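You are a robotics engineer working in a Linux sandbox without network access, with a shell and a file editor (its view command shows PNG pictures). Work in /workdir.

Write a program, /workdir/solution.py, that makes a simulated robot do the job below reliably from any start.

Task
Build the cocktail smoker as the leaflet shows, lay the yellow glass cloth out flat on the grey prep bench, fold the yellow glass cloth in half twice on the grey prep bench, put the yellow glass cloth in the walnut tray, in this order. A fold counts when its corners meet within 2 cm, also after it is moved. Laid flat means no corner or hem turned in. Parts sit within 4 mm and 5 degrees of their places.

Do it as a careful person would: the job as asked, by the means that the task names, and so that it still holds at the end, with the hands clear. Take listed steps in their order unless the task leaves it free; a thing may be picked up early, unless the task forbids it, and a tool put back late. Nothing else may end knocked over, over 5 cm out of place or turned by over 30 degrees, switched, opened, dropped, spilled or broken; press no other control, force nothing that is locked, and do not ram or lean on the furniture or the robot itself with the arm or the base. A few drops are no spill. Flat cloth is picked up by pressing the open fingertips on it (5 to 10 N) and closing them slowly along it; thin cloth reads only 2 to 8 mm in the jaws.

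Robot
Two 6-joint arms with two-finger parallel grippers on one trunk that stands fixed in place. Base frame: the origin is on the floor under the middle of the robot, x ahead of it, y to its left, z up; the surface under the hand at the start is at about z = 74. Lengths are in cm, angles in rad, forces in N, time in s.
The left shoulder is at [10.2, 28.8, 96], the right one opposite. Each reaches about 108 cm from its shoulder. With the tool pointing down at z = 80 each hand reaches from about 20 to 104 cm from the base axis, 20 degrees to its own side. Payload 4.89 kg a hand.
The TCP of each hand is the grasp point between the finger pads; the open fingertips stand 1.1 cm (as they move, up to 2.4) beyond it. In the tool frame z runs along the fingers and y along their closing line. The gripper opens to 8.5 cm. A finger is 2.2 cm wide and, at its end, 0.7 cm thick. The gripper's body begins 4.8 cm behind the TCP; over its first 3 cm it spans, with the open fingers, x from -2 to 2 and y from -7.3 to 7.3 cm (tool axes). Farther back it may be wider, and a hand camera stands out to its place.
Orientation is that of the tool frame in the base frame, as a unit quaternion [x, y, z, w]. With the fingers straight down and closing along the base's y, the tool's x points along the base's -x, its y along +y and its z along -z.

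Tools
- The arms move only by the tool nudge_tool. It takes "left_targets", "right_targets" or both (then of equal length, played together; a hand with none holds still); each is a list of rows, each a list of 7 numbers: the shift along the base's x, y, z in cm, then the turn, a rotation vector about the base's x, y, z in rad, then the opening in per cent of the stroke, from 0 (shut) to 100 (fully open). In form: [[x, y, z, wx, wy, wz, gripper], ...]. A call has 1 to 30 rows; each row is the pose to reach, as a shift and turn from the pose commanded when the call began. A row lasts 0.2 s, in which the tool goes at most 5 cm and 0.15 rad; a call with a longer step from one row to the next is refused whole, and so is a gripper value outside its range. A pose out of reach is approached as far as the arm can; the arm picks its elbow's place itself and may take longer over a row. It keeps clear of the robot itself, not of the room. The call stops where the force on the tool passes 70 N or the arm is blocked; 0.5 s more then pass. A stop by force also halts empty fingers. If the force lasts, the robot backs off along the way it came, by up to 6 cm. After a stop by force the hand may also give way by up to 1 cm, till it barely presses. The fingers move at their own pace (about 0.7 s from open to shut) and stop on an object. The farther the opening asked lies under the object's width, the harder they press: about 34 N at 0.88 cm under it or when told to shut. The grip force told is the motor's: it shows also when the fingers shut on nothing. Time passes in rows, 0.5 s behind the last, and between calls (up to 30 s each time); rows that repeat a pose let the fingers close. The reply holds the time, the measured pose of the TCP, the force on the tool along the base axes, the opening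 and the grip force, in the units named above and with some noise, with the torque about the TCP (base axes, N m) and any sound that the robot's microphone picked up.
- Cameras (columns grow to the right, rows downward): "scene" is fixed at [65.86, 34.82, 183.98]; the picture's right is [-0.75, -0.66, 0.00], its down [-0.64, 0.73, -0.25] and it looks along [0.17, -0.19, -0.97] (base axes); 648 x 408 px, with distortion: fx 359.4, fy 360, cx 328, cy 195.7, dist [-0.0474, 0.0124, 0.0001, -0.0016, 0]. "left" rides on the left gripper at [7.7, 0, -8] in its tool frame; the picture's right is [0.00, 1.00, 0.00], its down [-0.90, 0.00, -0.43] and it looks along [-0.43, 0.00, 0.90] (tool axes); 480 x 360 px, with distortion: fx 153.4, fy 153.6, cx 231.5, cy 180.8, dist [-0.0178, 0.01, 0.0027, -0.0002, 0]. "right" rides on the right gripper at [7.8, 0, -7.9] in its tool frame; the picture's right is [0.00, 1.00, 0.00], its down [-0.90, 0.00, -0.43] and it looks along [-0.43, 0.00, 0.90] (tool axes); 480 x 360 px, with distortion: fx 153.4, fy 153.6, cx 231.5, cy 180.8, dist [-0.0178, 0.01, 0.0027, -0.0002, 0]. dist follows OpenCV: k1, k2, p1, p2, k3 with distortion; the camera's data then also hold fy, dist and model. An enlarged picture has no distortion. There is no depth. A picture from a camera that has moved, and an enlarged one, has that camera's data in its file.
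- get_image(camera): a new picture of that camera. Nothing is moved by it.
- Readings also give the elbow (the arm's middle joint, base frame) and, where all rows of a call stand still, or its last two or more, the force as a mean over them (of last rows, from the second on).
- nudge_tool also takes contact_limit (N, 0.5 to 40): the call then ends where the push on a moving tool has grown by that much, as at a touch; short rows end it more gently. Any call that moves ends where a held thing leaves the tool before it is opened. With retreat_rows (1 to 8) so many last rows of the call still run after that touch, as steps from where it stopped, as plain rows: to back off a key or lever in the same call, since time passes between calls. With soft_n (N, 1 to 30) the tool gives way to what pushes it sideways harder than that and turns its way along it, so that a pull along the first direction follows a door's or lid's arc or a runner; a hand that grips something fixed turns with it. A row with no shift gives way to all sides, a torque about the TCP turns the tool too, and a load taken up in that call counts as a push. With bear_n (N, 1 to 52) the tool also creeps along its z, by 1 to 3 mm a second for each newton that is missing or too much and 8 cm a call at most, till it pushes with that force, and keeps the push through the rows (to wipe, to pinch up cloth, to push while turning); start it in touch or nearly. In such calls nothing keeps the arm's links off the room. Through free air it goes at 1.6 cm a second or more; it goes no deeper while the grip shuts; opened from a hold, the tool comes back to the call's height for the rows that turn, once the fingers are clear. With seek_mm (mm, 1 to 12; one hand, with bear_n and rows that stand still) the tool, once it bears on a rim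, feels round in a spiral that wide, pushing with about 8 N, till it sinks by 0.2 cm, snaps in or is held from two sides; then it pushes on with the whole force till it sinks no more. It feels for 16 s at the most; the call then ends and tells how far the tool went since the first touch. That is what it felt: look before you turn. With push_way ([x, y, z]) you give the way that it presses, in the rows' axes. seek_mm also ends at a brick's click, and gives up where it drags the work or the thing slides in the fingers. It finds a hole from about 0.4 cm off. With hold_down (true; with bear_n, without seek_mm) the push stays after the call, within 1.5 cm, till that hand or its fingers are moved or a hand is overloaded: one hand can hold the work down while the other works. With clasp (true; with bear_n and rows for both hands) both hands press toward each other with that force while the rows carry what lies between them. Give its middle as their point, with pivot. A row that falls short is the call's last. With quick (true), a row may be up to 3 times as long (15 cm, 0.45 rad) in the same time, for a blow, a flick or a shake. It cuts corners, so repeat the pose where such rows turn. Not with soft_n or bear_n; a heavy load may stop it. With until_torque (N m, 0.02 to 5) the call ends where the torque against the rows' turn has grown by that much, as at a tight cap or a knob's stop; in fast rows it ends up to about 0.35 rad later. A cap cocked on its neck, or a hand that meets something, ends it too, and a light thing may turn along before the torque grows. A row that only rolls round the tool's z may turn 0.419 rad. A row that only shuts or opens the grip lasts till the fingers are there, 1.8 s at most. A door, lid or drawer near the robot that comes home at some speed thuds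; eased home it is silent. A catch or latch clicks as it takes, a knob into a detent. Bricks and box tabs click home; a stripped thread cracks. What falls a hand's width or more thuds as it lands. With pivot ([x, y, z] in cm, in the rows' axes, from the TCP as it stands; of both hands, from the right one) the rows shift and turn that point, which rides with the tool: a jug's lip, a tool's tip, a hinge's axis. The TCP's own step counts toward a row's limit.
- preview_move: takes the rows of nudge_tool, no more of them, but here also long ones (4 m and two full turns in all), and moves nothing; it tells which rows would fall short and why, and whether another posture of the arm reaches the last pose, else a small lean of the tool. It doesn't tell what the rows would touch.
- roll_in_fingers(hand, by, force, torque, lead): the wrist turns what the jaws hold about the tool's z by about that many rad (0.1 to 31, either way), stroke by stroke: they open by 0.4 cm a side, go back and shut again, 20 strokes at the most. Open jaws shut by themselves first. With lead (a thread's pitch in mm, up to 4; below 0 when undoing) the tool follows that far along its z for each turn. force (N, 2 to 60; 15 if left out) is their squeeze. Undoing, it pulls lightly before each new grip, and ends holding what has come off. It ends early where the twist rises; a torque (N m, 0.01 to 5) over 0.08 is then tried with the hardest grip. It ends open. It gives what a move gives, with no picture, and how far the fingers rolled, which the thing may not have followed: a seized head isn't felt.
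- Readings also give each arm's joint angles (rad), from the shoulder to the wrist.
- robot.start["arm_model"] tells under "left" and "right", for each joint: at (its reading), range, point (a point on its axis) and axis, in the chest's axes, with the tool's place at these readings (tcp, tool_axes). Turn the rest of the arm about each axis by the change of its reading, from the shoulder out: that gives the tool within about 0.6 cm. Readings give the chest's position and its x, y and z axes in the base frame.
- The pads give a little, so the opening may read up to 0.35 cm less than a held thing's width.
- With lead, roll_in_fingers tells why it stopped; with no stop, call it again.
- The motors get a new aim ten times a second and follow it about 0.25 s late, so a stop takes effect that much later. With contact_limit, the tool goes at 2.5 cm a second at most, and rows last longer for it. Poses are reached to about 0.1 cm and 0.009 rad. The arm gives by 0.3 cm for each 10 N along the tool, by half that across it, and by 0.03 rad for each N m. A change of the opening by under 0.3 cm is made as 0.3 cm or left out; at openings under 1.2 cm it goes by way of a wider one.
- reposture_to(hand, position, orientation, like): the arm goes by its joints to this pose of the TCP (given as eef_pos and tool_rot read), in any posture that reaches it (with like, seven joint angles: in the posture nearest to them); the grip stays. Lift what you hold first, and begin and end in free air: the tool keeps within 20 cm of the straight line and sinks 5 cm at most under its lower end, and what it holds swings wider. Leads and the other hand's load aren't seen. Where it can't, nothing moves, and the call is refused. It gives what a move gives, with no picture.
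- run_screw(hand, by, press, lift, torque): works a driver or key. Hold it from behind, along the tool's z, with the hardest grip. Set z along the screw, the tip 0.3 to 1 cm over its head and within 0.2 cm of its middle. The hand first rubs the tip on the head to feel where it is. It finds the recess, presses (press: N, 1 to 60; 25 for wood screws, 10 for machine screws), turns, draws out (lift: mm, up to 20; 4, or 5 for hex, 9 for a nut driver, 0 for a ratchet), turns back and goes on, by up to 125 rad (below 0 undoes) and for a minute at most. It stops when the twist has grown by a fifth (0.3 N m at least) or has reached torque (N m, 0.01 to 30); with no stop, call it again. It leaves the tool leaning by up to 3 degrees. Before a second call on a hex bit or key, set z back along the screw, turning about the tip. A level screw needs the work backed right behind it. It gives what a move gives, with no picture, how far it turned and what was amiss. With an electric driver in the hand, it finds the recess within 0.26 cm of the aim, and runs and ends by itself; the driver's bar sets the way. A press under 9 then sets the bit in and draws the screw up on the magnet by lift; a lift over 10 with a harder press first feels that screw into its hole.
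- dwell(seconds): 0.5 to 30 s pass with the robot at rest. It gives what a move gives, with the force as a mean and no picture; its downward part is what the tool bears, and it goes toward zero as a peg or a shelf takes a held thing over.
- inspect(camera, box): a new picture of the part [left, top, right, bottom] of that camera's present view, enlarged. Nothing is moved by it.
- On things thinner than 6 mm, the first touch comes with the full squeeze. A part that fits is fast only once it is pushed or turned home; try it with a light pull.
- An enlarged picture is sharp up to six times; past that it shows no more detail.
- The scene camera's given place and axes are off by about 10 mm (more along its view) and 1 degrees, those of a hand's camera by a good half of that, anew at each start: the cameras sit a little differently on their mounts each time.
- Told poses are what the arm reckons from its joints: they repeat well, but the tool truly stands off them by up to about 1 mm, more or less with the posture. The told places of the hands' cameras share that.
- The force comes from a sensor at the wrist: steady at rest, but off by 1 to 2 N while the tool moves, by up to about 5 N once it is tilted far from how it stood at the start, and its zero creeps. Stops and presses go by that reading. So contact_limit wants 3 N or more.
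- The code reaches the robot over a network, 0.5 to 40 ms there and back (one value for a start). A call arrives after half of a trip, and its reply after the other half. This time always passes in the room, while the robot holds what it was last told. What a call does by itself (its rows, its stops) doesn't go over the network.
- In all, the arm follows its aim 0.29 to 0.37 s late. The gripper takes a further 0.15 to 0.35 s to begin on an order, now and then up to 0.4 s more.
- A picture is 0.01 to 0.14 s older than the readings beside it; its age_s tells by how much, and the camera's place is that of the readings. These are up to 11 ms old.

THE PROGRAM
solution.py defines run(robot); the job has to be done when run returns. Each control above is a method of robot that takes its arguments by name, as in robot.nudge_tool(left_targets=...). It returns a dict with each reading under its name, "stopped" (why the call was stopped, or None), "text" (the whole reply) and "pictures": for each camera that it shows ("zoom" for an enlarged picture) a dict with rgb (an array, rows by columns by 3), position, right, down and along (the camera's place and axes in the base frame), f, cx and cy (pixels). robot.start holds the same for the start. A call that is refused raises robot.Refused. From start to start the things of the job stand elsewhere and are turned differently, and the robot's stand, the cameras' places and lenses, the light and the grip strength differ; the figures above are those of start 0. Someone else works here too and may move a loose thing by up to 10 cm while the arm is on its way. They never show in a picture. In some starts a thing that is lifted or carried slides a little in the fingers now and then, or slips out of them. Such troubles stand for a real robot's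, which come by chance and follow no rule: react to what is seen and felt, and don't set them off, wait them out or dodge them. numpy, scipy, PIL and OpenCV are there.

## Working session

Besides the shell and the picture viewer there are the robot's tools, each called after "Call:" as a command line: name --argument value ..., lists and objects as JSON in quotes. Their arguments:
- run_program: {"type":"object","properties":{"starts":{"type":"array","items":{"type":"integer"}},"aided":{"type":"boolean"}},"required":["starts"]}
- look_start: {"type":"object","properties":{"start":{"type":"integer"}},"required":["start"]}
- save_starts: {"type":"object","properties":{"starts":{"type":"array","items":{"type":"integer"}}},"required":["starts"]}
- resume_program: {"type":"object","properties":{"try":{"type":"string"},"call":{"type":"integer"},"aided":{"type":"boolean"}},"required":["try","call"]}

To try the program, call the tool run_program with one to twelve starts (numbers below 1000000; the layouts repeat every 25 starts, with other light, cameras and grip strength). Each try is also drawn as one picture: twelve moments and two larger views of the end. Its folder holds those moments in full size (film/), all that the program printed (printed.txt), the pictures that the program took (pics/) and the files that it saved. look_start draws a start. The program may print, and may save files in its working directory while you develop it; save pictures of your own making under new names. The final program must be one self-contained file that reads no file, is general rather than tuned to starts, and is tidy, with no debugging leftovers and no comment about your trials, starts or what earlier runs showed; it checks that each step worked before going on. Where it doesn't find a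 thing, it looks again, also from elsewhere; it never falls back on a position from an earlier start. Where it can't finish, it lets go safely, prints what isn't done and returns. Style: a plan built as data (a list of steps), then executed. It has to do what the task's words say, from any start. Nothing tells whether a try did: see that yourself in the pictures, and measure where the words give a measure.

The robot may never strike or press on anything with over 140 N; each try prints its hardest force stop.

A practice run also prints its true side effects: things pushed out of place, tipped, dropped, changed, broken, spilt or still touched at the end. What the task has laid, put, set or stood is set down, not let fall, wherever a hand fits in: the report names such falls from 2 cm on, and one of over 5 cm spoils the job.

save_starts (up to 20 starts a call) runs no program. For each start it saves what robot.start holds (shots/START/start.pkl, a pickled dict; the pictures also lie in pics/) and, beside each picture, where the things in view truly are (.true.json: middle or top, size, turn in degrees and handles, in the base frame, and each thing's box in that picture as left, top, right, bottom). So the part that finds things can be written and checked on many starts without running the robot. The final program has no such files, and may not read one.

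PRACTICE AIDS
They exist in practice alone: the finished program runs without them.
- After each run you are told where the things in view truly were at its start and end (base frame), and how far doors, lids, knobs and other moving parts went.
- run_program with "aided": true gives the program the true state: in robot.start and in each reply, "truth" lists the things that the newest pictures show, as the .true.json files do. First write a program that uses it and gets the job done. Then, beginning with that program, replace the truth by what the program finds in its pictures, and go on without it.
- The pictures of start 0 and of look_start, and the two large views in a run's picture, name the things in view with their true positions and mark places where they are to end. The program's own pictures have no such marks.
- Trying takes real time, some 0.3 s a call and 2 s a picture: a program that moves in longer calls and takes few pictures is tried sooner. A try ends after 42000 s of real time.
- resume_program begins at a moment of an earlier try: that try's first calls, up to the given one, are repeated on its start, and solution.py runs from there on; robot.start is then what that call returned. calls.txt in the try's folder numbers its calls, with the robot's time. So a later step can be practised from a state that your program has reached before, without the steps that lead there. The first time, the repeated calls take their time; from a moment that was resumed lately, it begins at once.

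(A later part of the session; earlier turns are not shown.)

View /tmp/a.png

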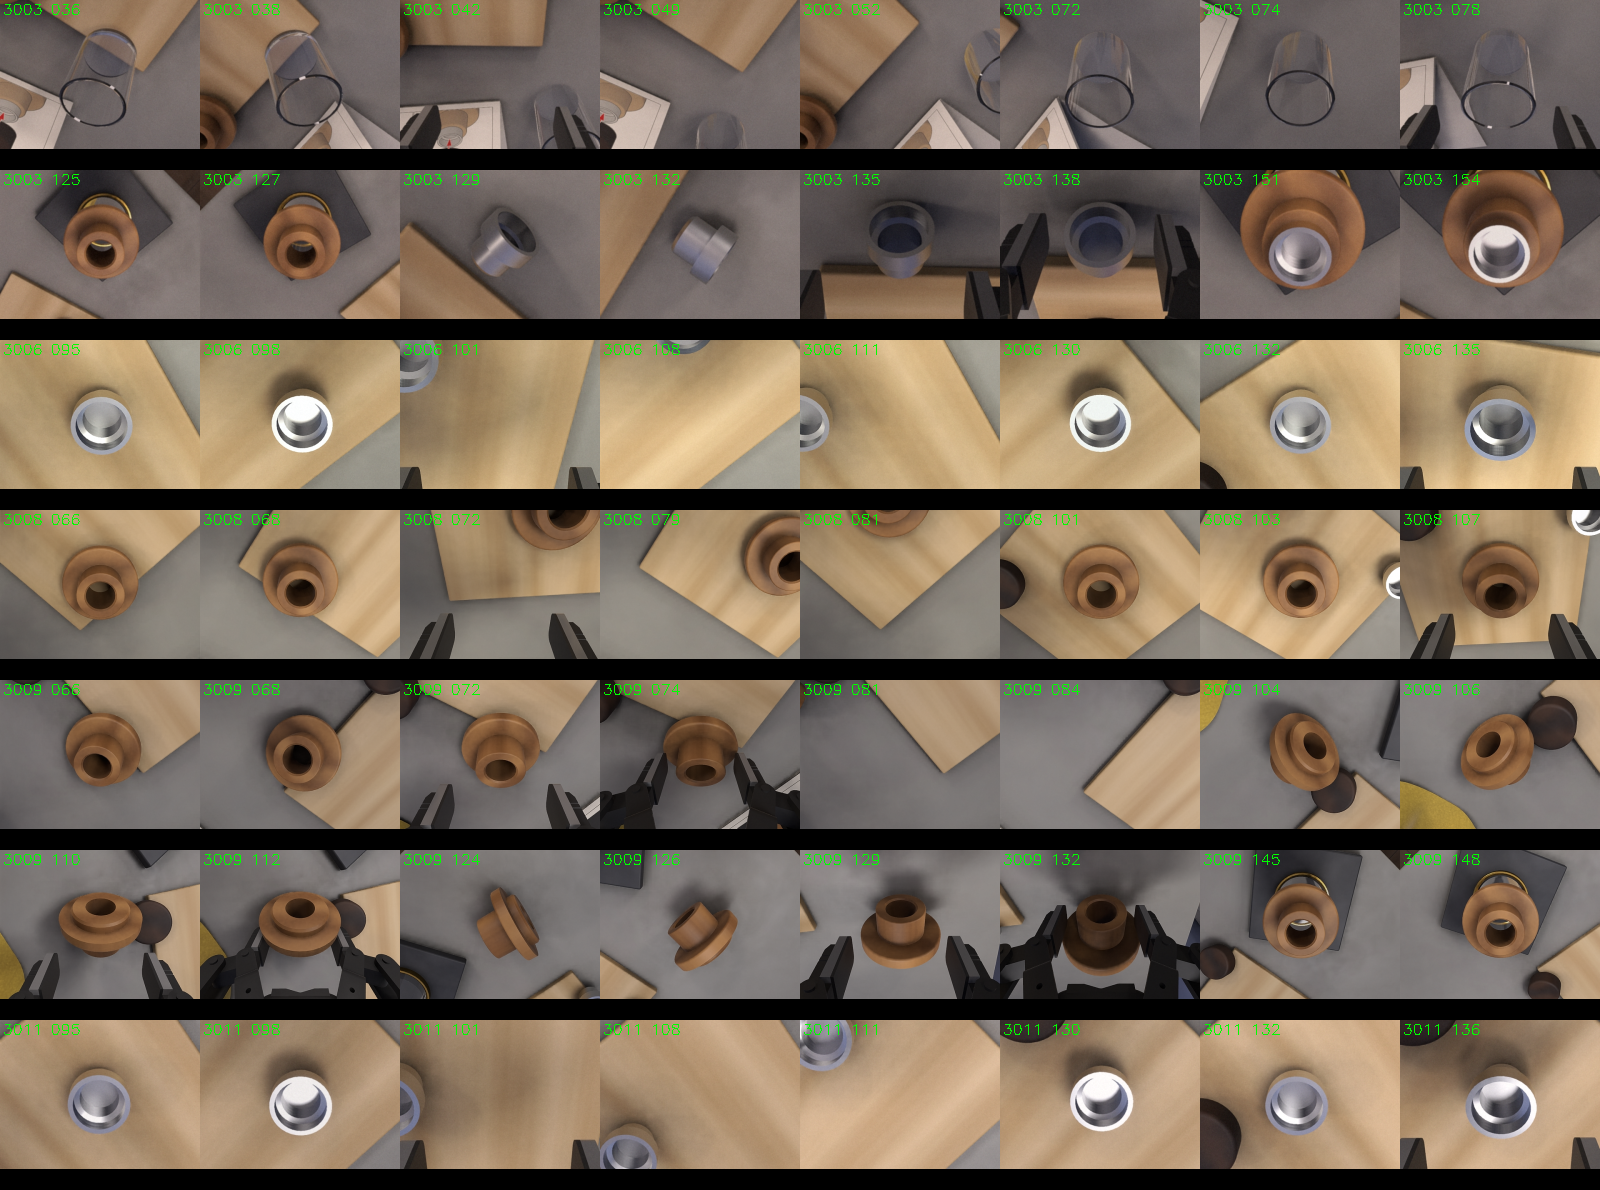

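View /tmp/b.png

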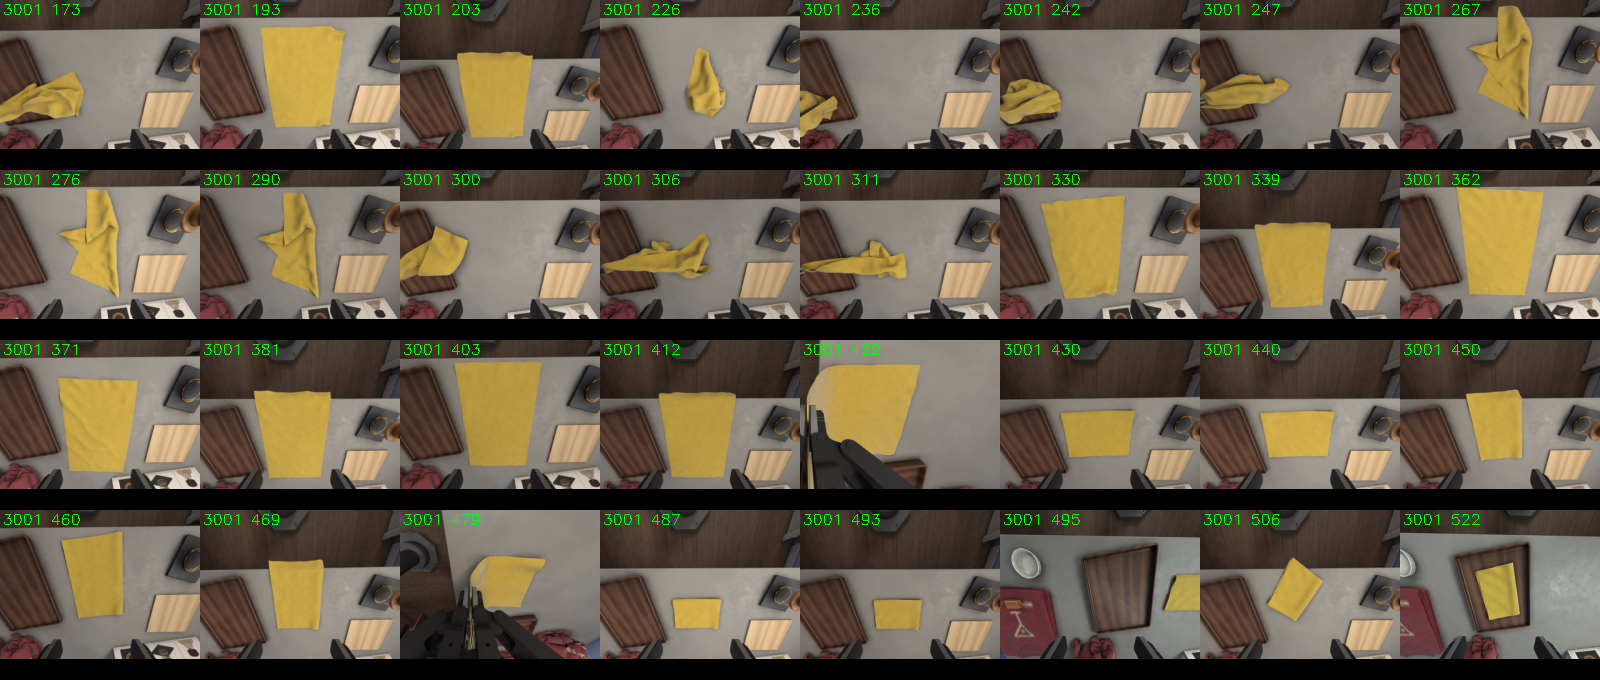

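Call:
run_program --starts '[3012,3013,3014,3015,3016,3017,3018,3019,3020,3021,3022,3023]'

```text
start 3012: the program ran to its end; ended at 807 s after 351 calls; force stops 0; side effects: none; picture: runs/092_start3012/film.png
truly, at the start (base frame, cm): serving slate middle [66.5, 29.5, 75.1], turned 153.0 degrees; small rocks glass middle [97.3, 46.6, 77.8], turned 87.0 degrees; oak smoker top middle [93.3, 29.8, 77.0], turned 135.0 degrees; steel burner cup middle [82.5, 22.5, 75.4], turned 174.0 degrees; dark smoker lid middle [82.8, 43.8, 75.9], turned 151.0 degrees; yellow glass cloth middle [81.9, -1.3, 76.0], its own corners [[84.1, -10.0, 74.1], [72.7, -2.2, 74.4], [70.1, -5.6, 74.4], [95.0, 2.1, 74.1]], 34% lying open; grey prep bench top [96.8, 2.3, 74.0], turned -90.0 degrees; cloth tray top [76.7, -36.6, 74.6], turned -85.0 degrees; smoker board middle [86.8, 34.7, 74.4], turned -90.0 degrees; walnut tray middle [76.7, -36.6, 75.3], turned -85.0 degrees
truly, at the end (base frame, cm): serving slate middle [66.5, 29.5, 75.1], turned 153.0 degrees; small rocks glass middle [66.5, 29.6, 79.2], turned 87.0 degrees; oak smoker top middle [66.5, 29.6, 84.2], turned 134.0 degrees; dark smoker lid middle [66.4, 29.6, 87.3], turned 152.0 degrees; yellow glass cloth middle [75.3, -36.4, 75.0], its own corners [[67.0, -44.1, 75.4], [67.2, -44.3, 75.3], [67.2, -44.4, 75.2], [67.4, -44.5, 74.7]], 27% lying open; grey prep bench top [96.8, 2.3, 74.0], turned -90.0 degrees; cloth tray top [76.7, -36.6, 74.6], turned -85.0 degrees; walnut tray middle [76.7, -36.6, 75.3], turned -85.0 degrees; smoker board middle [86.8, 34.8, 74.4], turned -90.0 degrees; small white bowl middle [65.3, -62.2, 75.4], turned 180.0 degrees
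The job is done.

start 3013: the program ran to its end; ended at 777 s after 352 calls; force stops 0; side effects: none; picture: runs/092_start3013/film.png
truly, at the start (base frame, cm): serving slate middle [68.5, 44.1, 75.1], turned 103.0 degrees; small rocks glass middle [91.9, 58.7, 78.7], turned 71.0 degrees; oak smoker top middle [93.6, 41.3, 77.0], turned -69.0 degrees; steel burner cup middle [84.0, 52.8, 76.2], turned -170.0 degrees; dark smoker lid middle [83.6, 46.7, 75.9], turned -170.0 degrees; yellow glass cloth middle [81.9, 13.7, 76.0], its own corners [[84.1, 5.0, 74.1], [72.7, 12.8, 74.4], [70.1, 9.4, 74.4], [95.0, 17.1, 74.1]], 34% lying open; grey prep bench top [96.8, 17.3, 74.0], turned -90.0 degrees; cloth tray top [77.3, -23.7, 74.6], turned -81.0 degrees; walnut tray middle [77.3, -23.7, 75.3], turned -81.0 degrees; smoker board middle [89.7, 49.3, 74.4], turned -80.0 degrees
truly, at the end (base frame, cm): serving slate middle [68.5, 44.1, 75.1], turned 103.0 degrees; small rocks glass middle [68.5, 44.1, 79.2], turned 71.0 degrees; oak smoker top middle [68.5, 44.1, 84.2], turned -70.0 degrees; dark smoker lid middle [68.6, 44.1, 87.3], turned -171.0 degrees; yellow glass cloth middle [75.7, -23.2, 75.0], its own corners [[68.3, -31.5, 75.6], [68.5, -32.0, 75.2], [68.4, -31.9, 75.0], [68.6, -32.3, 74.7]], 27% lying open; grey prep bench top [96.8, 17.3, 74.0], turned -90.0 degrees; cloth tray top [77.3, -23.7, 74.6], turned -81.0 degrees; small white bowl middle [65.3, -47.2, 75.4], turned 180.0 degrees; cedar block middle [78.3, -54.2, 78.9], turned -90.0 degrees; walnut tray middle [77.3, -23.7, 75.3], turned -81.0 degrees; smoker board middle [89.7, 49.3, 74.4], turned -80.0 degrees
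The job is done.

start 3014: the program ran to its end; ended at 759 s after 339 calls; force stops 0; side effects: none; picture: runs/092_start3014/film.png
truly, at the start (base frame, cm): serving slate middle [67.8, 35.7, 75.1], turned 117.0 degrees; small rocks glass middle [96.2, 59.2, 77.8], turned 29.0 degrees; oak smoker top middle [90.4, 36.1, 77.0], turned -123.0 degrees; steel burner cup middle [83.9, 51.4, 76.2], turned -114.0 degrees; dark smoker lid middle [81.8, 39.0, 75.9], turned 176.0 degrees; yellow glass cloth middle [81.9, 8.7, 76.0], its own corners [[84.1, 0.0, 74.1], [72.7, 7.8, 74.4], [70.1, 4.4, 74.4], [95.0, 12.1, 74.1]], 34% lying open; grey prep bench top [96.8, 12.3, 74.0], turned -90.0 degrees; cloth tray top [75.6, -26.2, 74.6], turned -83.0 degrees; smoker board middle [87.1, 43.1, 74.4], turned -94.0 degrees; walnut tray middle [75.6, -26.2, 75.3], turned -83.0 degrees
truly, at the end (base frame, cm): serving slate middle [67.8, 35.7, 75.1], turned 117.0 degrees; small rocks glass middle [67.8, 35.7, 79.2], turned 29.0 degrees; oak smoker top middle [67.8, 35.7, 84.2], turned -124.0 degrees; dark smoker lid middle [67.9, 35.7, 87.3], turned -169.0 degrees; yellow glass cloth middle [74.8, -26.6, 75.0], its own corners [[67.4, -34.9, 75.3], [67.6, -35.3, 75.2], [67.7, -35.3, 75.1], [67.7, -35.6, 74.7]], 27% lying open; grey prep bench top [96.8, 12.3, 74.0], turned -90.0 degrees; cloth tray top [75.6, -26.2, 74.6], turned -83.0 degrees; small white bowl middle [65.3, -52.2, 75.4], turned 180.0 degrees; walnut tray middle [75.6, -26.2, 75.3], turned -83.0 degrees; smoker board middle [87.1, 43.1, 74.4], turned -94.0 degrees; cedar block middle [78.3, -59.2, 78.9], turned -90.0 degrees
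The job is done.

start 3015: the program ran to its end; ended at 924 s after 402 calls; force stops 0; side effects: none; picture: runs/092_start3015/film.png
truly, at the start (base frame, cm): serving slate middle [67.3, 31.6, 75.1], turned -65.0 degrees; small rocks glass middle [93.8, 53.9, 77.8], turned -91.0 degrees; oak smoker top middle [93.0, 30.3, 77.0], turned -47.0 degrees; steel burner cup middle [82.4, 48.2, 76.2], turned 99.0 degrees; dark smoker lid middle [82.8, 38.9, 75.9], turned -118.0 degrees; yellow glass cloth middle [81.9, 3.7, 76.0], its own corners [[84.1, -5.0, 74.1], [72.7, 2.8, 74.4], [70.1, -0.6, 74.4], [95.0, 7.1, 74.1]], 34% lying open; grey prep bench top [96.8, 7.3, 74.0], turned -90.0 degrees; cloth tray top [76.8, -29.6, 74.6], turned -92.0 degrees; walnut tray middle [76.8, -29.6, 75.3], turned -92.0 degrees
truly, at the end (base frame, cm): serving slate middle [67.3, 31.6, 75.1], turned -65.0 degrees; small rocks glass middle [67.4, 31.6, 79.2], turned -91.0 degrees; oak smoker top middle [67.3, 31.6, 84.2], turned -44.0 degrees; dark smoker lid middle [67.5, 31.5, 87.3], turned -102.0 degrees; yellow glass cloth middle [76.2, -29.1, 74.9], its own corners [[67.0, -35.4, 75.3], [67.4, -36.4, 75.1], [67.5, -36.5, 74.9], [67.8, -36.7, 74.7]], 26% lying open; grey prep bench top [96.8, 7.3, 74.0], turned -90.0 degrees; cloth tray top [76.8, -29.6, 74.6], turned -92.0 degrees; walnut tray middle [76.8, -29.6, 75.3], turned -92.0 degrees; small white bowl middle [65.3, -57.2, 75.4], turned 180.0 degrees; smoker board middle [88.3, 39.5, 74.4], turned -93.0 degrees; cedar block middle [78.3, -64.2, 78.9], turned -90.0 degrees
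The job is done.

start 3016: the program ran to its end; ended at 739 s after 321 calls; force stops 0; side effects: none; picture: runs/092_start3016/film.png
truly, at the start (base frame, cm): serving slate middle [68.1, 55.5, 75.1], turned 99.0 degrees; small rocks glass middle [93.3, 62.0, 78.6], turned -43.0 degrees; oak smoker top middle [94.5, 48.8, 77.0], turned -171.0 degrees; steel burner cup middle [81.9, 61.6, 76.2], turned -119.0 degrees; dark smoker lid middle [83.4, 53.4, 75.9], turned -143.0 degrees; yellow glass cloth middle [82.0, 18.7, 76.0], its own corners [[84.1, 10.0, 74.1], [72.7, 17.8, 74.4], [70.1, 14.4, 74.4], [95.0, 22.1, 74.1]], 34% lying open; grey prep bench top [96.8, 22.3, 74.0], turned -90.0 degrees; cloth tray top [75.9, -18.0, 74.6], turned -90.0 degrees; walnut tray middle [75.9, -18.0, 75.3], turned -90.0 degrees
truly, at the end (base frame, cm): serving slate middle [68.1, 55.5, 75.1], turned 99.0 degrees; small rocks glass middle [68.1, 55.5, 79.2], turned -48.0 degrees; oak smoker top middle [68.1, 55.5, 84.2], turned -171.0 degrees; dark smoker lid middle [68.2, 55.5, 87.3], turned -143.0 degrees; yellow glass cloth middle [76.0, -17.8, 75.0], its own corners [[66.9, -24.2, 75.4], [67.0, -24.5, 75.4], [66.8, -24.4, 75.3], [66.3, -24.3, 74.7]], 27% lying open; grey prep bench top [96.8, 22.3, 74.0], turned -90.0 degrees; cloth tray top [75.9, -18.0, 74.6], turned -90.0 degrees; small white bowl middle [65.3, -42.2, 75.4], turned 180.0 degrees; cedar block middle [78.3, -49.2, 78.9], turned -90.0 degrees; walnut tray middle [75.9, -18.0, 75.3], turned -90.0 degrees; smoker board middle [87.2, 53.4, 74.4], turned -93.0 degrees
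The job is done.

start 3017: the program ran to its end; ended at 1113 s after 429 calls; force stops 0; side effects: none; picture: runs/092_start3017/film.png
truly, at the start (base frame, cm): serving slate middle [65.4, 36.7, 75.1], turned -10.0 degrees; small rocks glass middle [88.7, 44.4, 78.7], turned 138.0 degrees; oak smoker top middle [92.3, 27.2, 77.0], turned -26.0 degrees; steel burner cup middle [84.0, 28.7, 76.2], turned 91.0 degrees; dark smoker lid middle [77.2, 28.2, 75.7], turned -27.0 degrees; yellow glass cloth middle [81.9, -1.3, 76.0], its own corners [[84.1, -10.0, 74.1], [72.7, -2.2, 74.4], [70.1, -5.6, 74.4], [95.0, 2.1, 74.1]], 34% lying open; grey prep bench top [96.8, 2.3, 74.0], turned -90.0 degrees; cloth tray top [76.7, -36.9, 74.6], turned -103.0 degrees; smoker board middle [86.8, 35.6, 74.4], turned -90.0 degrees; walnut tray middle [76.7, -36.9, 75.3], turned -103.0 degrees
truly, at the end (base frame, cm): serving slate middle [65.4, 36.7, 75.1], turned -10.0 degrees; small rocks glass middle [65.5, 36.6, 79.2], turned 137.0 degrees; oak smoker top middle [65.5, 36.6, 84.2], turned -26.0 degrees; dark smoker lid middle [65.5, 36.6, 87.3], turned -26.0 degrees; yellow glass cloth middle [77.3, -36.5, 75.0], its own corners [[67.0, -41.3, 75.3], [67.6, -40.4, 75.3], [66.9, -41.3, 74.9], [67.0, -41.1, 75.1]], 26% lying open; grey prep bench top [96.8, 2.3, 74.0], turned -90.0 degrees; cloth tray top [76.7, -36.9, 74.6], turned -103.0 degrees; walnut tray middle [76.7, -36.9, 75.3], turned -103.0 degrees; smoker board middle [86.8, 35.6, 74.4], turned -90.0 degrees; small white bowl middle [65.3, -62.2, 75.4], turned 180.0 degrees
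The job is done.

start 3018: the program ran to its end; ended at 265 s after 144 calls; force stops 0; side effects: smk pot on the floor; picture: runs/092_start3018/film.png
truly, at the start (base frame, cm): serving slate middle [67.0, 40.6, 75.1], turned 93.0 degrees; small rocks glass middle [95.5, 54.9, 78.4], turned 109.0 degrees; oak smoker top middle [93.7, 35.5, 77.0], turned 110.0 degrees; steel burner cup middle [82.0, 47.9, 76.2], turned -178.0 degrees; dark smoker lid middle [83.6, 35.4, 75.9], turned -119.0 degrees; yellow glass cloth middle [81.9, 8.7, 76.0], its own corners [[84.1, 0.0, 74.1], [72.7, 7.8, 74.4], [70.1, 4.4, 74.4], [95.0, 12.1, 74.1]], 34% lying open; grey prep bench top [96.8, 12.3, 74.0], turned -90.0 degrees; cloth tray top [77.3, -29.1, 74.6], turned -91.0 degrees; walnut tray middle [77.3, -29.1, 75.3], turned -91.0 degrees
truly, at the end (base frame, cm): serving slate middle [67.0, 40.6, 75.1], turned 93.0 degrees; small rocks glass middle [67.1, 40.6, 79.2], turned 51.0 degrees; oak smoker top middle [67.1, 40.5, 84.2], turned 107.0 degrees; steel burner cup middle [61.8, 97.7, 1.4], turned 137.0 degrees; dark smoker lid middle [83.6, 35.4, 75.9], turned -119.0 degrees; yellow glass cloth middle [81.9, 8.7, 76.0], its own corners [[84.1, 0.0, 74.1], [72.7, 7.8, 74.4], [70.1, 4.4, 74.4], [95.0, 12.1, 74.1]], 34% lying open; grey prep bench top [96.8, 12.3, 74.0], turned -90.0 degrees; cloth tray top [77.3, -29.1, 74.6], turned -91.0 degrees; small white bowl middle [65.3, -52.2, 75.4], turned 180.0 degrees; walnut tray middle [77.3, -29.1, 75.3], turned -91.0 degrees; smoker board middle [87.2, 43.5, 74.4], turned -88.0 degrees; cedar block middle [78.3, -59.2, 78.9], turned -90.0 degrees
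Couldn't put the burner cup in the oak top: the burner cup wasn't found.
Not done: put the burner cup in the oak top; put the lid on the burner cup; find room for the cloth; lay the cloth out flat; fold the cloth in half; fold the cloth in half again; put the cloth in the tray

start 3019: the program ran to its end; ended at 733 s after 321 calls; force stops 0; side effects: none; picture: runs/092_start3019/film.png
truly, at the start (base frame, cm): serving slate middle [66.2, 24.9, 75.1], turned -59.0 degrees; small rocks glass middle [95.0, 42.2, 78.6], turned 177.0 degrees; oak smoker top middle [90.9, 28.7, 77.0], turned -71.0 degrees; steel burner cup middle [83.5, 42.4, 76.2], turned -28.0 degrees; dark smoker lid middle [79.8, 26.6, 75.9], turned -90.0 degrees; yellow glass cloth middle [81.9, -1.3, 76.0], its own corners [[84.1, -10.0, 74.1], [72.7, -2.2, 74.4], [70.1, -5.6, 74.4], [95.0, 2.1, 74.1]], 34% lying open; grey prep bench top [96.8, 2.3, 74.0], turned -90.0 degrees; cloth tray top [75.6, -33.1, 74.6], turned -97.0 degrees; walnut tray middle [75.6, -33.1, 75.3], turned -97.0 degrees; smoker board middle [86.1, 35.0, 74.4], turned -91.0 degrees
truly, at the end (base frame, cm): serving slate middle [66.2, 24.9, 75.1], turned -59.0 degrees; small rocks glass middle [66.2, 25.0, 79.2], turned 177.0 degrees; oak smoker top middle [66.2, 25.0, 84.2], turned -71.0 degrees; dark smoker lid middle [66.3, 25.1, 87.3], turned -75.0 degrees; yellow glass cloth middle [74.1, -32.8, 75.0], its own corners [[64.3, -38.2, 75.4], [64.5, -38.5, 75.3], [64.4, -38.6, 75.2], [63.7, -38.3, 74.7]], 27% lying open; grey prep bench top [96.8, 2.3, 74.0], turned -90.0 degrees; cloth tray top [75.6, -33.1, 74.6], turned -97.0 degrees; walnut tray middle [75.6, -33.1, 75.3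], turned -97.0 degrees; smoker board middle [86.1, 35.0, 74.4], turned -91.0 degrees; small white bowl middle [65.3, -62.2, 75.4], turned 180.0 degrees
The job is done.

start 3020: the program ran to its end; ended at 1569 s after 601 calls; force stops 0; side effects: none; picture: runs/092_start3020/film.png
truly, at the start (base frame, cm): serving slate middle [65.7, 37.0, 75.1], turned -8.0 degrees; small rocks glass middle [95.0, 39.7, 78.7], turned 35.0 degrees; oak smoker top middle [94.9, 26.3, 76.7], turned -35.0 degrees; steel burner cup middle [81.8, 42.4, 76.2], turned 0.0 degrees; dark smoker lid middle [79.2, 28.4, 75.7], turned -125.0 degrees; yellow glass cloth middle [81.9, -1.3, 76.0], its own corners [[84.1, -10.0, 74.1], [72.7, -2.2, 74.4], [70.1, -5.6, 74.4], [95.0, 2.1, 74.1]], 34% lying open; grey prep bench top [96.8, 2.3, 74.0], turned -90.0 degrees; cloth tray top [78.0, -39.0, 74.6], turned -90.0 degrees; smoker board middle [88.0, 36.4, 74.4], turned -83.0 degrees
truly, at the end (base frame, cm): serving slate middle [65.7, 37.0, 75.1], turned -8.0 degrees; small rocks glass middle [65.7, 36.9, 79.2], turned 35.0 degrees; oak smoker top middle [65.7, 36.9, 84.2], turned 8.0 degrees; dark smoker lid middle [65.8, 36.9, 87.3], turned -127.0 degrees; yellow glass cloth middle [77.9, 3.9, 74.2], its own corners [[97.6, 17.1, 74.5], [58.2, 17.0, 74.9], [57.9, -4.1, 74.1], [97.5, -3.3, 74.1]], 88% lying open; grey prep bench top [96.8, 2.3, 74.0], turned -90.0 degrees; cloth tray top [78.0, -39.0, 74.6], turned -90.0 degrees; walnut tray middle [78.0, -39.0, 75.3], turned -90.0 degrees; smoker board middle [88.0, 36.4, 74.4], turned -83.0 degrees; small white bowl middle [65.3, -62.2, 75.4], turned 180.0 degrees
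Couldn't lay the cloth out flat: the cloth doesn't lie flat.
Not done: lay the cloth out flat; fold the cloth in half; fold the cloth in half again; put the cloth in the tray

start 3021: the program ran to its end; ended at 760 s after 339 calls; force stops 0; side effects: none; picture: runs/092_start3021/film.png
truly, at the start (base frame, cm): serving slate middle [66.9, 30.9, 75.1], turned 134.0 degrees; small rocks glass middle [94.8, 44.9, 78.6], turned 131.0 degrees; oak smoker top middle [91.4, 31.2, 77.0], turned -179.0 degrees; steel burner cup middle [82.1, 34.8, 76.2], turned 106.0 degrees; dark smoker lid middle [80.2, 26.4, 75.9], turned -23.0 degrees; yellow glass cloth middle [81.9, -1.3, 76.0], its own corners [[84.1, -10.0, 74.1], [72.7, -2.2, 74.4], [70.1, -5.6, 74.4], [95.0, 2.1, 74.1]], 34% lying open; grey prep bench top [96.8, 2.3, 74.0], turned -90.0 degrees; cloth tray top [79.3, -32.8, 74.6], turned -91.0 degrees; walnut tray middle [79.3, -32.8, 75.3], turned -91.0 degrees; smoker board middle [87.1, 35.9, 74.4], turned -89.0 degrees
truly, at the end (base frame, cm): serving slate middle [66.9, 30.9, 75.1], turned 134.0 degrees; small rocks glass middle [66.9, 30.9, 79.2], turned 131.0 degrees; oak smoker top middle [67.0, 31.0, 84.2], turned -179.0 degrees; dark smoker lid middle [67.0, 31.0, 87.3], turned -23.0 degrees; yellow glass cloth middle [78.1, -32.0, 74.9], its own corners [[69.3, -39.0, 75.5], [69.5, -39.3, 75.3], [69.7, -39.6, 75.3], [69.7, -39.7, 74.7]], 27% lying open; grey prep bench top [96.8, 2.3, 74.0], turned -90.0 degrees; cloth tray top [79.3, -32.8, 74.6], turned -91.0 degrees; walnut tray middle [79.3, -32.8, 75.3], turned -91.0 degrees; smoker board middle [87.1, 35.9, 74.4], turned -89.0 degrees; small white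 bowl middle [65.3, -62.2, 75.4], turned 180.0 degrees
The job is done.

start 3022: the program ran to its end; ended at 764 s after 339 calls; force stops 0; side effects: none; picture: runs/092_start3022/film.png
truly, at the start (base frame, cm): serving slate middle [65.7, 30.8, 75.1], turned 14.0 degrees; small rocks glass middle [91.0, 47.7, 77.8], turned -98.0 degrees; oak smoker top middle [95.2, 26.5, 77.0], turned 170.0 degrees; steel burner cup middle [86.5, 28.6, 76.2], turned 143.0 degrees; dark smoker lid middle [79.5, 25.9, 75.9], turned 78.0 degrees; yellow glass cloth middle [81.9, -1.3, 76.0], its own corners [[84.1, -10.0, 74.1], [72.7, -2.2, 74.4], [70.1, -5.6, 74.4], [95.0, 2.1, 74.1]], 34% lying open; grey prep bench top [96.8, 2.3, 74.0], turned -90.0 degrees; cloth tray top [77.7, -29.1, 74.6], turned -91.0 degrees; walnut tray middle [77.7, -29.1, 75.3], turned -91.0 degrees; smoker board middle [85.8, 33.0, 74.4], turned -81.0 degrees
truly, at the end (base frame, cm): serving slate middle [65.7, 30.8, 75.1], turned 14.0 degrees; small rocks glass middle [65.7, 30.8, 79.2], turned -98.0 degrees; oak smoker top middle [65.7, 30.9, 84.2], turned 170.0 degrees; dark smoker lid middle [65.8, 30.8, 87.3], turned 78.0 degrees; yellow glass cloth middle [76.6, -28.0, 75.0], its own corners [[68.0, -34.9, 75.7], [68.2, -35.4, 75.4], [68.1, -35.4, 75.3], [68.2, -35.7, 74.7]], 27% lying open; grey prep bench top [96.8, 2.3, 74.0], turned -90.0 degrees; cloth tray top [77.7, -29.1, 74.6], turned -91.0 degrees; walnut tray middle [77.7, -29.1, 75.3], turned -91.0 degrees; smoker board middle [85.8, 33.0, 74.4], turned -81.0 degrees; small white bowl middle [65.3, -62.2, 75.4], turned 180.0 degrees
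The job is done.

start 3023: the program ran to its end; ended at 833 s after 370 calls; force stops 0; side effects: none; picture: runs/092_start3023/film.png
truly, at the start (base frame, cm): serving slate middle [65.5, 30.3, 75.1], turned -169.0 degrees; small rocks glass middle [86.2, 53.5, 77.8], turned -153.0 degrees; oak smoker top middle [94.1, 35.8, 77.0], turned 45.0 degrees; steel burner cup middle [83.2, 36.2, 76.2], turned -128.0 degrees; dark smoker lid middle [82.1, 29.1, 75.6], turned -133.0 degrees; yellow glass cloth middle [81.9, 3.7, 76.0], its own corners [[84.1, -5.0, 74.1], [72.7, 2.8, 74.4], [70.1, -0.6, 74.4], [95.0, 7.1, 74.1]], 34% lying open; grey prep bench top [96.8, 7.3, 74.0], turned -90.0 degrees; cloth tray top [74.6, -34.9, 74.6], turned -93.0 degrees; smoker board middle [86.8, 39.8, 74.4], turned -90.0 degrees; walnut tray middle [74.6, -34.9, 75.3], turned -93.0 degrees
truly, at the end (base frame, cm): serving slate middle [65.5, 30.3, 75.1], turned -169.0 degrees; small rocks glass middle [65.5, 30.2, 79.2], turned -153.0 degrees; oak smoker top middle [65.5, 30.2, 84.2], turned 45.0 degrees; dark smoker lid middle [65.5, 30.2, 87.3], turned -153.0 degrees; yellow glass cloth middle [74.1, -35.4, 74.9], its own corners [[64.8, -41.5, 75.6], [64.9, -41.9, 75.2], [65.0, -41.9, 75.0], [65.2, -42.1, 74.7]], 27% lying open; grey prep bench top [96.8, 7.3, 74.0], turned -90.0 degrees; cloth tray top [74.6, -34.9, 74.6], turned -93.0 degrees; walnut tray middle [74.6, -34.9, 75.3], turned -93.0 degrees; small white bowl middle [65.3, -57.2, 75.4], turned 180.0 degrees; smoker board middle [86.8, 39.8, 74.4], turned -90.0 degrees; cedar block middle [78.3, -64.2, 78.9], turned -90.0 degrees
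The job is done.
```

View /workdir/runs/092_start3018/film.png

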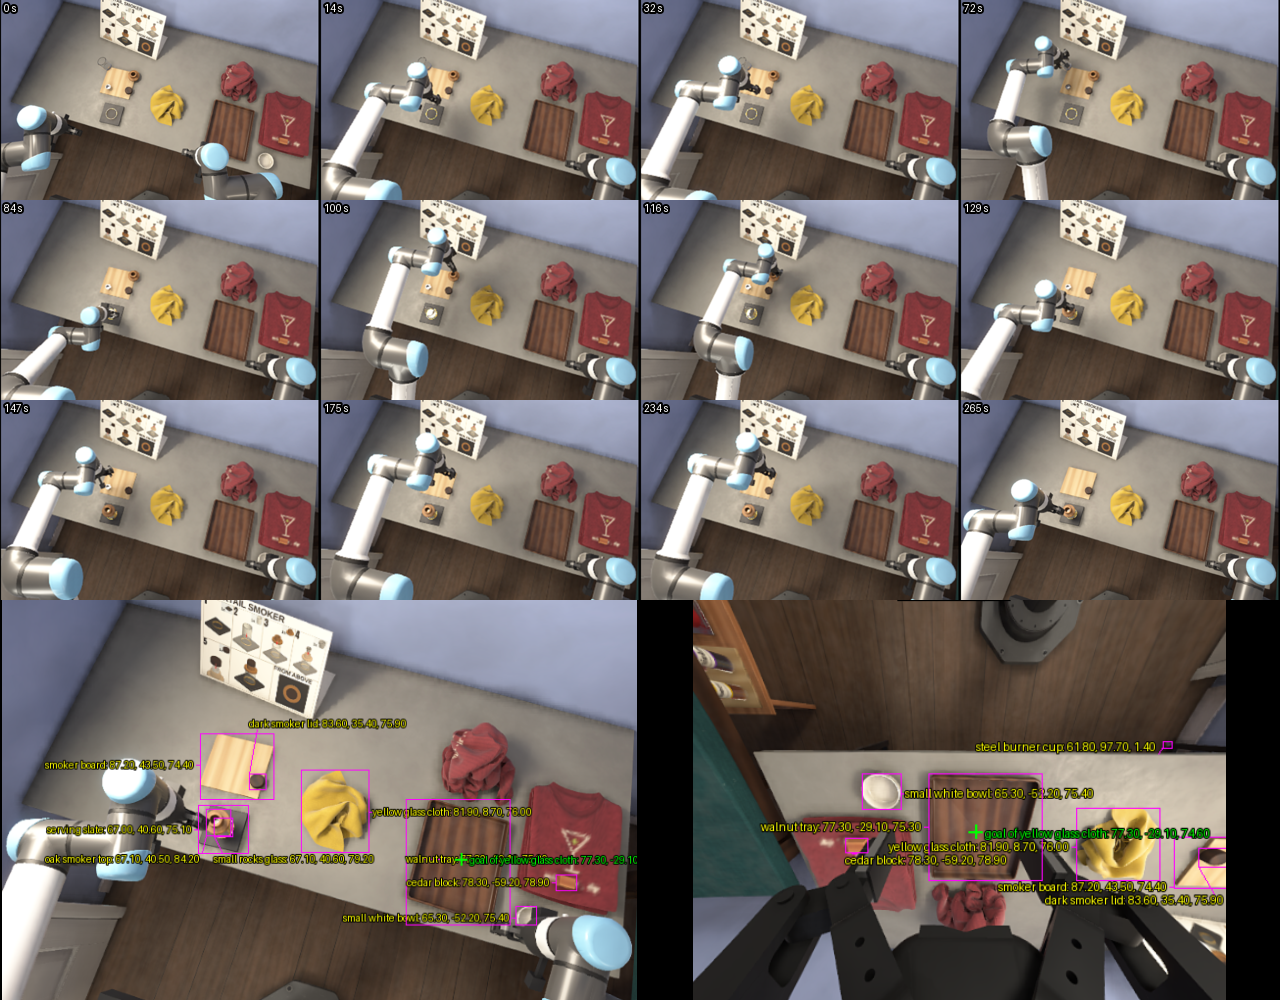

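```bash
cd /workdir && python3 - <<'E'
c={'get_image':'g','nudge_tool':'N','inspect':'i','preview_move':'p','reposture_to':'R','dwell':'d'}
for s in range(3012,3024):
    L=[l.split()[3] for l in open(f'/workdir/runs/092_start{s}/calls.txt') if len(l.split())>3]
    print(s,''.join(c.get(x,'?') for x in L))
E
sed -n 78,100p runs/092_start3018/calls.txt; ls runs/092_start3020/pics/*_zoom.png | wc -l; ls runs/092_start3017/pics/*_zoom.png | wc -l; ls src; cat dev/b.sh dev/final.sh dev/mk.sh; cat dev/dbg.py | head -150
```

```text
3012 ggNNiiiiiigNiiiiiigNiNiNiNiNiNiNiNNiNiNNNiNNNNNNNNiNiNiNiNNiNiNNNNNiNiNNiNiNNNiNNNNNNNNiNiNiNiNNiNiNNNNNNNNNNNiNiNiNiNNiNiNNNiNNNNNNNNiNiNNiiiiiiigNNiNNNNNNNNiNNNNNNNNNNNNNNNNiNNNNNNNNiNNNNNNNNiNNNNNNNNiNNNNNNNNNNNNNNNNNNNNiNNNNNNNNiNNNNNNNNNNNNNNNNNNNNiNNNNNNNNiNNNNNNNNiNNNNNNNiNNNNNNNNiNNNNNNNNNiNNNNNNNNiNNNNNNNiNNNNNiNiNNNNNNNNNiNNNNNNNgNNNNNNiNN
3013 ggNNiiiiiigNiiiiiigNiNiNiNiNiNiNiNNiNiNNNiNNNNNNNNiNiNiNiNNiNiNNNiNNNNNNNNiNiNiNiNNiNiNNNiNNNNNNNNiNiNiNiNNiNNNNNiNiNiiiiiigNiiiiiigNiNiNNiNiNNNiNNNNNNNNiNiNNiiiiiiigNNiNNNNNNNNiNNNNNNNNNNNNNNNNiNNNNNNNNiNNNNNNNNNNNNNNNNNNNNiNNNNNNNNiNNNNNNNNNNNNNNNNNNNNiNNNNNNNNiNNNNNNNNiNNNNNNNiNNNNNNNNiNNNNNNNNNiNNNNNNNNiNNNNNNNiNNNNNiNiNNNNNNNNNiNNNNNNNgNNNNNNiNN
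3014 ggNNiiiiiigNiiiiiigNiNiNiNiNiNiNiNNiNiNNNiNNNNNNNNiNiNiNiNNiNiNNNiNNNNNNNNiNiNiNiNNiNiNNNiNNNNNNNNiNiNiNiNNiNiNNNiNNNNNNNNiNiNNiiiiiiigNNiNNNNNNNNiNNNNNNNNNNNNNNNNiNNNNNNNNiNNNNNNNNiNNNNNNNNiNNNNNNNNNNNNNNNNNNNNiNNNNNNNNiNNNNNNNNNNNNNNNNNNNNiNNNNNNNNiNNNNNNNNiNNNNNNNiNNNNNNNNiNNNNNNNNNiNNNNNNNNiNNNNNNNiNNNNNiNiNNNNNNNNNiNNNNNNNgNNNNNNiNN
3015 ggNNiiiiiigNiiiiiigNiNiNiNiNiNiNiNNiNiNNNiNNNNNNNNiNiNiNiNNiNiNNNNNiNiNNNNNNiNNNNNNNNiNiNiNiNNiNiNNNiNNNNNNNNiNiNiNiNNiNiNNNNNiNiNiiiiiigNiiiiiigNiNiNNNiNiNNNNNNNNNNiNiNNiNiNNNNNNNNNNNNiNiNNiiiiiiigNNiNNNNNNNNiNNNNNNNNNNNNNNNNiNNNNNNNNiNNNNNNNNiNNNNNNNNiNNNNNNNNNNNNNNNNNNNNiNNNNNNNNiNNNNNNNNNNNNNNNNNNNNiNNNNNNNNiNNNNNNNNiNNNNNNNiNNNNNNNNiNNNNNNNNNiNNNNNNNNiNNNNNNNiNNNNNiNiNNNNNNNNNiNNNNNNNgNNNNNNiNN
3016 ggNNiiiiiigNiiiiiigNiNiNiNiNiNiNiNNiNiNNNiNNNNNNNNiNiNiNiNNiNiNNNiNNNNNNNNiNiNiNiNNiNiNNNiNNNNNNNNiNiNiNiNNiNiNNNiNNNNNNNNiNiNNiiiiiiigNNiNNNNNNNNiNNNNNNNNNNNNNNNNiNNNNNNNNiNNNNNNNNNNNNNNNNNNNNiNNNNNNNNiNNNNNNNNNNNNNNNNNNNNiNNNNNNNNiNNNNNNNNiNNNNNNNiNNNNNNNNiNNNNNNNNNiNNNNNNNNiNNNNNNNiNNNNNiNiNNNNNNNNNiNNNNNNNgNNNNNNiNN
3017 ggNNiiiiiigNiiiiiigNiNiNiNiNiNiNiNNiNiNNNiNNNNNNNNiNiNiNiNNiNiNNNiNNNNNNNNiNiNiNiNNiNiNNNiNNNNNNNNiNiNiNiNNiNiNNNiNNNNNNNNiNiNNiiiiiiigNNiNNNNNNNNiNNNNiNNNNiNNNNNNNNNNNNNNNNiNNNNNNNNiNNNNiNNNNiNNNNNNNNNNNNNNNNiNNNNNNNNiNNNNiNNNNiNNNNNNNNNNNNNNNNiNNNNNNNNiNNNNNNNNNNNNNNNNiNNNNNNNNiNNNNNNNNNNNNNNNNNNNNiNNNNNNNNiNNNNNNNNNNNNNNNNNNNNiNNNNNNNNiNNNNNNNNiNNNNNNNiNNNNNNNNiNNNNNNNNNiNNNNNNNNiNNNNNNNiNNNNNiNiNNNNNNNNNiNNNNNNNgNNNNNNiNN
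3018 ggNNiiiiiigNiiiiiigNiNiNiNiNiNiNiNNiNiNNNiNNNNNNNNiNiNiNiNNiNiNNNiNNNNNNNNiNiNiNiNNiNiNNNNNiNiNiiiiiigNiiiiiigNiiiiiigNiiiiiigNiiiiiigNiiiiiigNN
3019 ggNNiiiiiigNiiiiiigNiNiNiNiNiNiNiNNiNiNNNiNNNNNNNNiNiNiNiNNiNiNNNiNNNNNNNNiNiNiNiNNiNiNNNiNNNNNNNNiNiNiNiNNiNiNNNiNNNNNNNNiNiNNiiiiiiigNNiNNNNNNNNiNNNNNNNNNNNNNNNNiNNNNNNNNiNNNNNNNNNNNNNNNNNNNNiNNNNNNNNiNNNNNNNNNNNNNNNNNNNNiNNNNNNNNiNNNNNNNNiNNNNNNNiNNNNNNNNiNNNNNNNNNiNNNNNNNNiNNNNNNNiNNNNNiNiNNNNNNNNNiNNNNNNNgNNNNNNiNN
3020 ggNNiiiiiigNiiiiiigNiNiNiNiNiNiNiNNiNiNNNiNNNNNNNNiNiNiNiNNiNiNNNiNNNNNNNNiNiNiNiNNiNiNNNiNNNNNNNNiNiNiNiNNiNiNNNiNNNNNNNNiNiNNiiiiiiigNNiNNNNNNNNiNNNNiNNNNiNNNNNNNNNNNNNNNNiNNNNNNNNiNNNNiNNNNiNNNNNNNNNNNNNNNNiNNNNNNNNiNNNNiNNNNiNNNNNNNNNNNNNNNNiNNNNNNNNiNNNNiNNNNiNNNNNNNNNNNNNNNNiNNNNNNNNiNNNNiNNNNiNNNNNNNNNNNNNNNNNiNNNNNNNNiNNNNiNNNNNNNNNNNNNNNNiNNNNNNNNiNNNNNNNNNNNNNNNNNNNNiNNNNNNNNiNNNNNNNNNNNNNNNNNNNNiNNiNNNNNNNNiNNNNNNNNNNNNNNNNNNNNiNNNNNNNNiNNNNNNNNNNNNNNNNNNNNiNNiNNNNNNNNiNNNNNNNNNNNNNNNNNNNNiNNNNNNNNiNNNNNNNNNNNNNNNNNNNNiNNiNNNNNNNNiNNNNNNNNNNNNNNNNNNNNiNNNNNNNNiNNNNNNNNNNNNNNNNNNNNiNN
3021 ggNNiiiiiigNiiiiiigNiNiNiNiNiNiNiNNiNiNNNiNNNNNNNNiNiNiNiNNiNiNNNiNNNNNNNNiNiNiNiNNiNiNNNiNNNNNNNNiNiNiNiNNiNiNNNiNNNNNNNNiNiNNiiiiiiigNNiNNNNNNNNiNNNNNNNNNNNNNNNNiNNNNNNNNiNNNNNNNNiNNNNNNNNiNNNNNNNNNNNNNNNNNNNNiNNNNNNNNiNNNNNNNNNNNNNNNNNNNNiNNNNNNNNiNNNNNNNNiNNNNNNNiNNNNNNNNiNNNNNNNNNiNNNNNNNNiNNNNNNNiNNNNNiNiNNNNNNNNNiNNNNNNNgNNNNNNiNN
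3022 ggNNiiiiiigNiiiiiigNiNiNiNiNiNiNiNNiNiNNNiNNNNNNNNiNiNiNiNNiNiNNNiNNNNNNNNiNiNiNiNNiNiNNNiNNNNNNNNiNiNiNiNNiNiNNNiNNNNNNNNiNiNNiiiiiiigNNiNNNNNNNNiNNNNNNNNNNNNNNNNiNNNNNNNNiNNNNNNNNiNNNNNNNNiNNNNNNNNNNNNNNNNNNNNiNNNNNNNNiNNNNNNNNNNNNNNNNNNNNiNNNNNNNNiNNNNNNNNiNNNNNNNiNNNNNNNNiNNNNNNNNNiNNNNNNNNiNNNNNNNiNNNNNiNiNNNNNNNNNiNNNNNNNgNNNNNNiNN
3023 ggNNiiiiiigNiiiiiigNiNiNiNiNiNiNiNNiNiNNNiNNNNNNNNiNiNiNiNNiNiNNNiNNNNNNNNiNiNiNiNNiNiNNNiNNNNNNNNiNiNiNiNNiNNNNNiNiNiiiiiigNiiiiiigNiNiNNiNiNNNiNNNNNNNNiNiNNiiiiiiigNNiNNNNNNNNiNNNNNNNNNNNNNNNNiNNNNNNNNiNNNNNNNNiNNNNNNNNiNNNNNNNNNNNNNNNNNNNNiNNNNNNNNiNNNNNNNNNNNNNNNNNNNNiNNNNNNNNiNNNNNNNNiNNNNNNNiNNNNNNNNiNNNNNNNNNiNNNNNNNNiNNNNNNNiNNNNNiNiNNNNNNNNNiNNNNNNNgNNNNNNiNN
78 142.9 s nudge_tool
79 142.9 s inspect
80 146.9 s nudge_tool
81 146.9 s inspect
82 151.8 s nudge_tool
83 153.1 s nudge_tool
84 153.1 s inspect
85 156.1 s nudge_tool
86 156.2 s inspect
87 158.4 s nudge_tool
88 159.5 s nudge_tool
89 161.9 s nudge_tool
90 163.8 s nudge_tool
91 166.5 s nudge_tool
92 166.6 s inspect
93 170.5 s nudge_tool
94 170.6 s inspect
95 175.1 s nudge_tool
96 175.1 s inspect
97 175.2 s inspect
98 175.2 s inspect
99 175.2 s inspect
100 175.3 s inspect
95
82
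a_base.py
b_picture.py
c_parts.py
d_arms.py
e_smoker.py
f_view.py
g_cloth.py
h_plan.py
#!/bin/bash
cat /workdir/src/[a-x]*.py /workdir/dev/dbg.py "$@" > /workdir/solution.py; python3 -m py_compile /workdir/solution.py
#!/bin/bash
python3 - <<'PY'
import glob
parts=[open(f).read().strip('\n') for f in sorted(glob.glob('/workdir/src/[a-x]*.py'))]
open('/workdir/solution.py','w').write('\n\n\n'.join(parts)+'\n')
PY
python3 -m py_compile /workdir/solution.py
#!/bin/bash
# usage: dev/mk.sh exp.py  -> solution.py
cat /workdir/dev/lib.py "$@" > /workdir/solution.py


import time, traceback, pickle
np.set_printoptions(precision=2, suppress=True, linewidth=170)
class Spy:
    def __init__(s, robot):
        s.robot=robot; s.start=robot.start; s.Refused=robot.Refused; s.truth={}; s.t0=time.time(); s.time=0; s.n=0; s.last=None; s.see(robot.start)
        s.log=open('log.txt','w')
    def see(s,r):
        for x in r.get('truth') or []: s.truth[x['name']]=x
        s.time=r.get('time',s.time); s.last=r
        return r
    def __getattr__(s,name):
        def f(**kw):
            r=s.see(getattr(s.robot,name)(**kw))
            if name not in('get_image','inspect','preview_move'): s.n+=1
            if r.get('stopped') and 'as much as was asked' not in r['stopped']: log('   STOP',r['stopped'][:150])
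            if name=='nudge_tool' and 'out of reach' in r['text']: log('   SHORT',[l for l in r['text'].split('\n') if 'out of reach' in l],[f.name for f in traceback.extract_stack()[-9:-1]])
            if 'sound' in r or 'thud' in r.get('text',''): log('   SOUND',[l for l in r['text'].split('\n') if 'sound' in l or 'thud' in l])
            return r
        return f
SPY=None
def log(*a): print(f"[{SPY.time:4.0f} #{SPY.n}]",*a,file=SPY.log,flush=True)
TRUE={'glass':'small rocks glass','oak top':'oak smoker top','burner cup':'steel burner cup','lid':'dark smoker lid',"slate's ring":'serving slate'}
def note(tag,part,pose,*more):
    x=SPY.truth.get(TRUE[part.name]); m=pose.at(part.height/2)
    t=f" err {m-np.array(x['centre'])} tilt {x['tilt']}" if x and tag!='lowered' else ''
    log(f"{tag:8s}{part.name:12s} {m} t{np.degrees(pose.tilt):.0f} s{pose.support:.2f}{t}",*[np.round(v,2) for v in more])
FITS=FITTINGS
def stack_errors():
    t=SPY.truth; b=np.array(t['serving slate']['centre'])
    return ' '.join(f"{np.array(t[TRUE[f.part.name]]['centre'])-b}/{t[TRUE[f.part.name]]['tilt']}" for f in FITS)
import os
START=int(os.getcwd().split('start')[-1]); NPIC=[0]
def corners_true():
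    c=SPY.truth['yellow glass cloth']; return np.array(c['own_corners']),c['lies_open']
def gaps():
    C,_=corners_true(); return [round(float(norm(C[i]-C[j])),1) for i,j in ((0,1),(2,3),(0,3),(1,2),(0,2),(1,3))]
def trace(tag,*a):
    if tag in('pinched','lifted','turned','laid','eased','packet'):
        SPY.get_image(camera='scene'); C,o=corners_true(); a=(*a,C.tolist(),o)
    log(tag,*[np.round(x,2) if isinstance(x,(float,np.ndarray)) else x for x in a])
def show(v):
    o=v.outline
    C,op=corners_true()
    if o is None: return log('no outline')
    log(f'look area {o.area:.0f} box {o.box.middle[:2]} {o.box.bearing:.2f} {o.box.size}',[(c.point[:2].round(1).tolist(),round(float(c.flaw),2)) for c in v.corners[:4]],'TRUE',C.tolist(),op,gaps())
```

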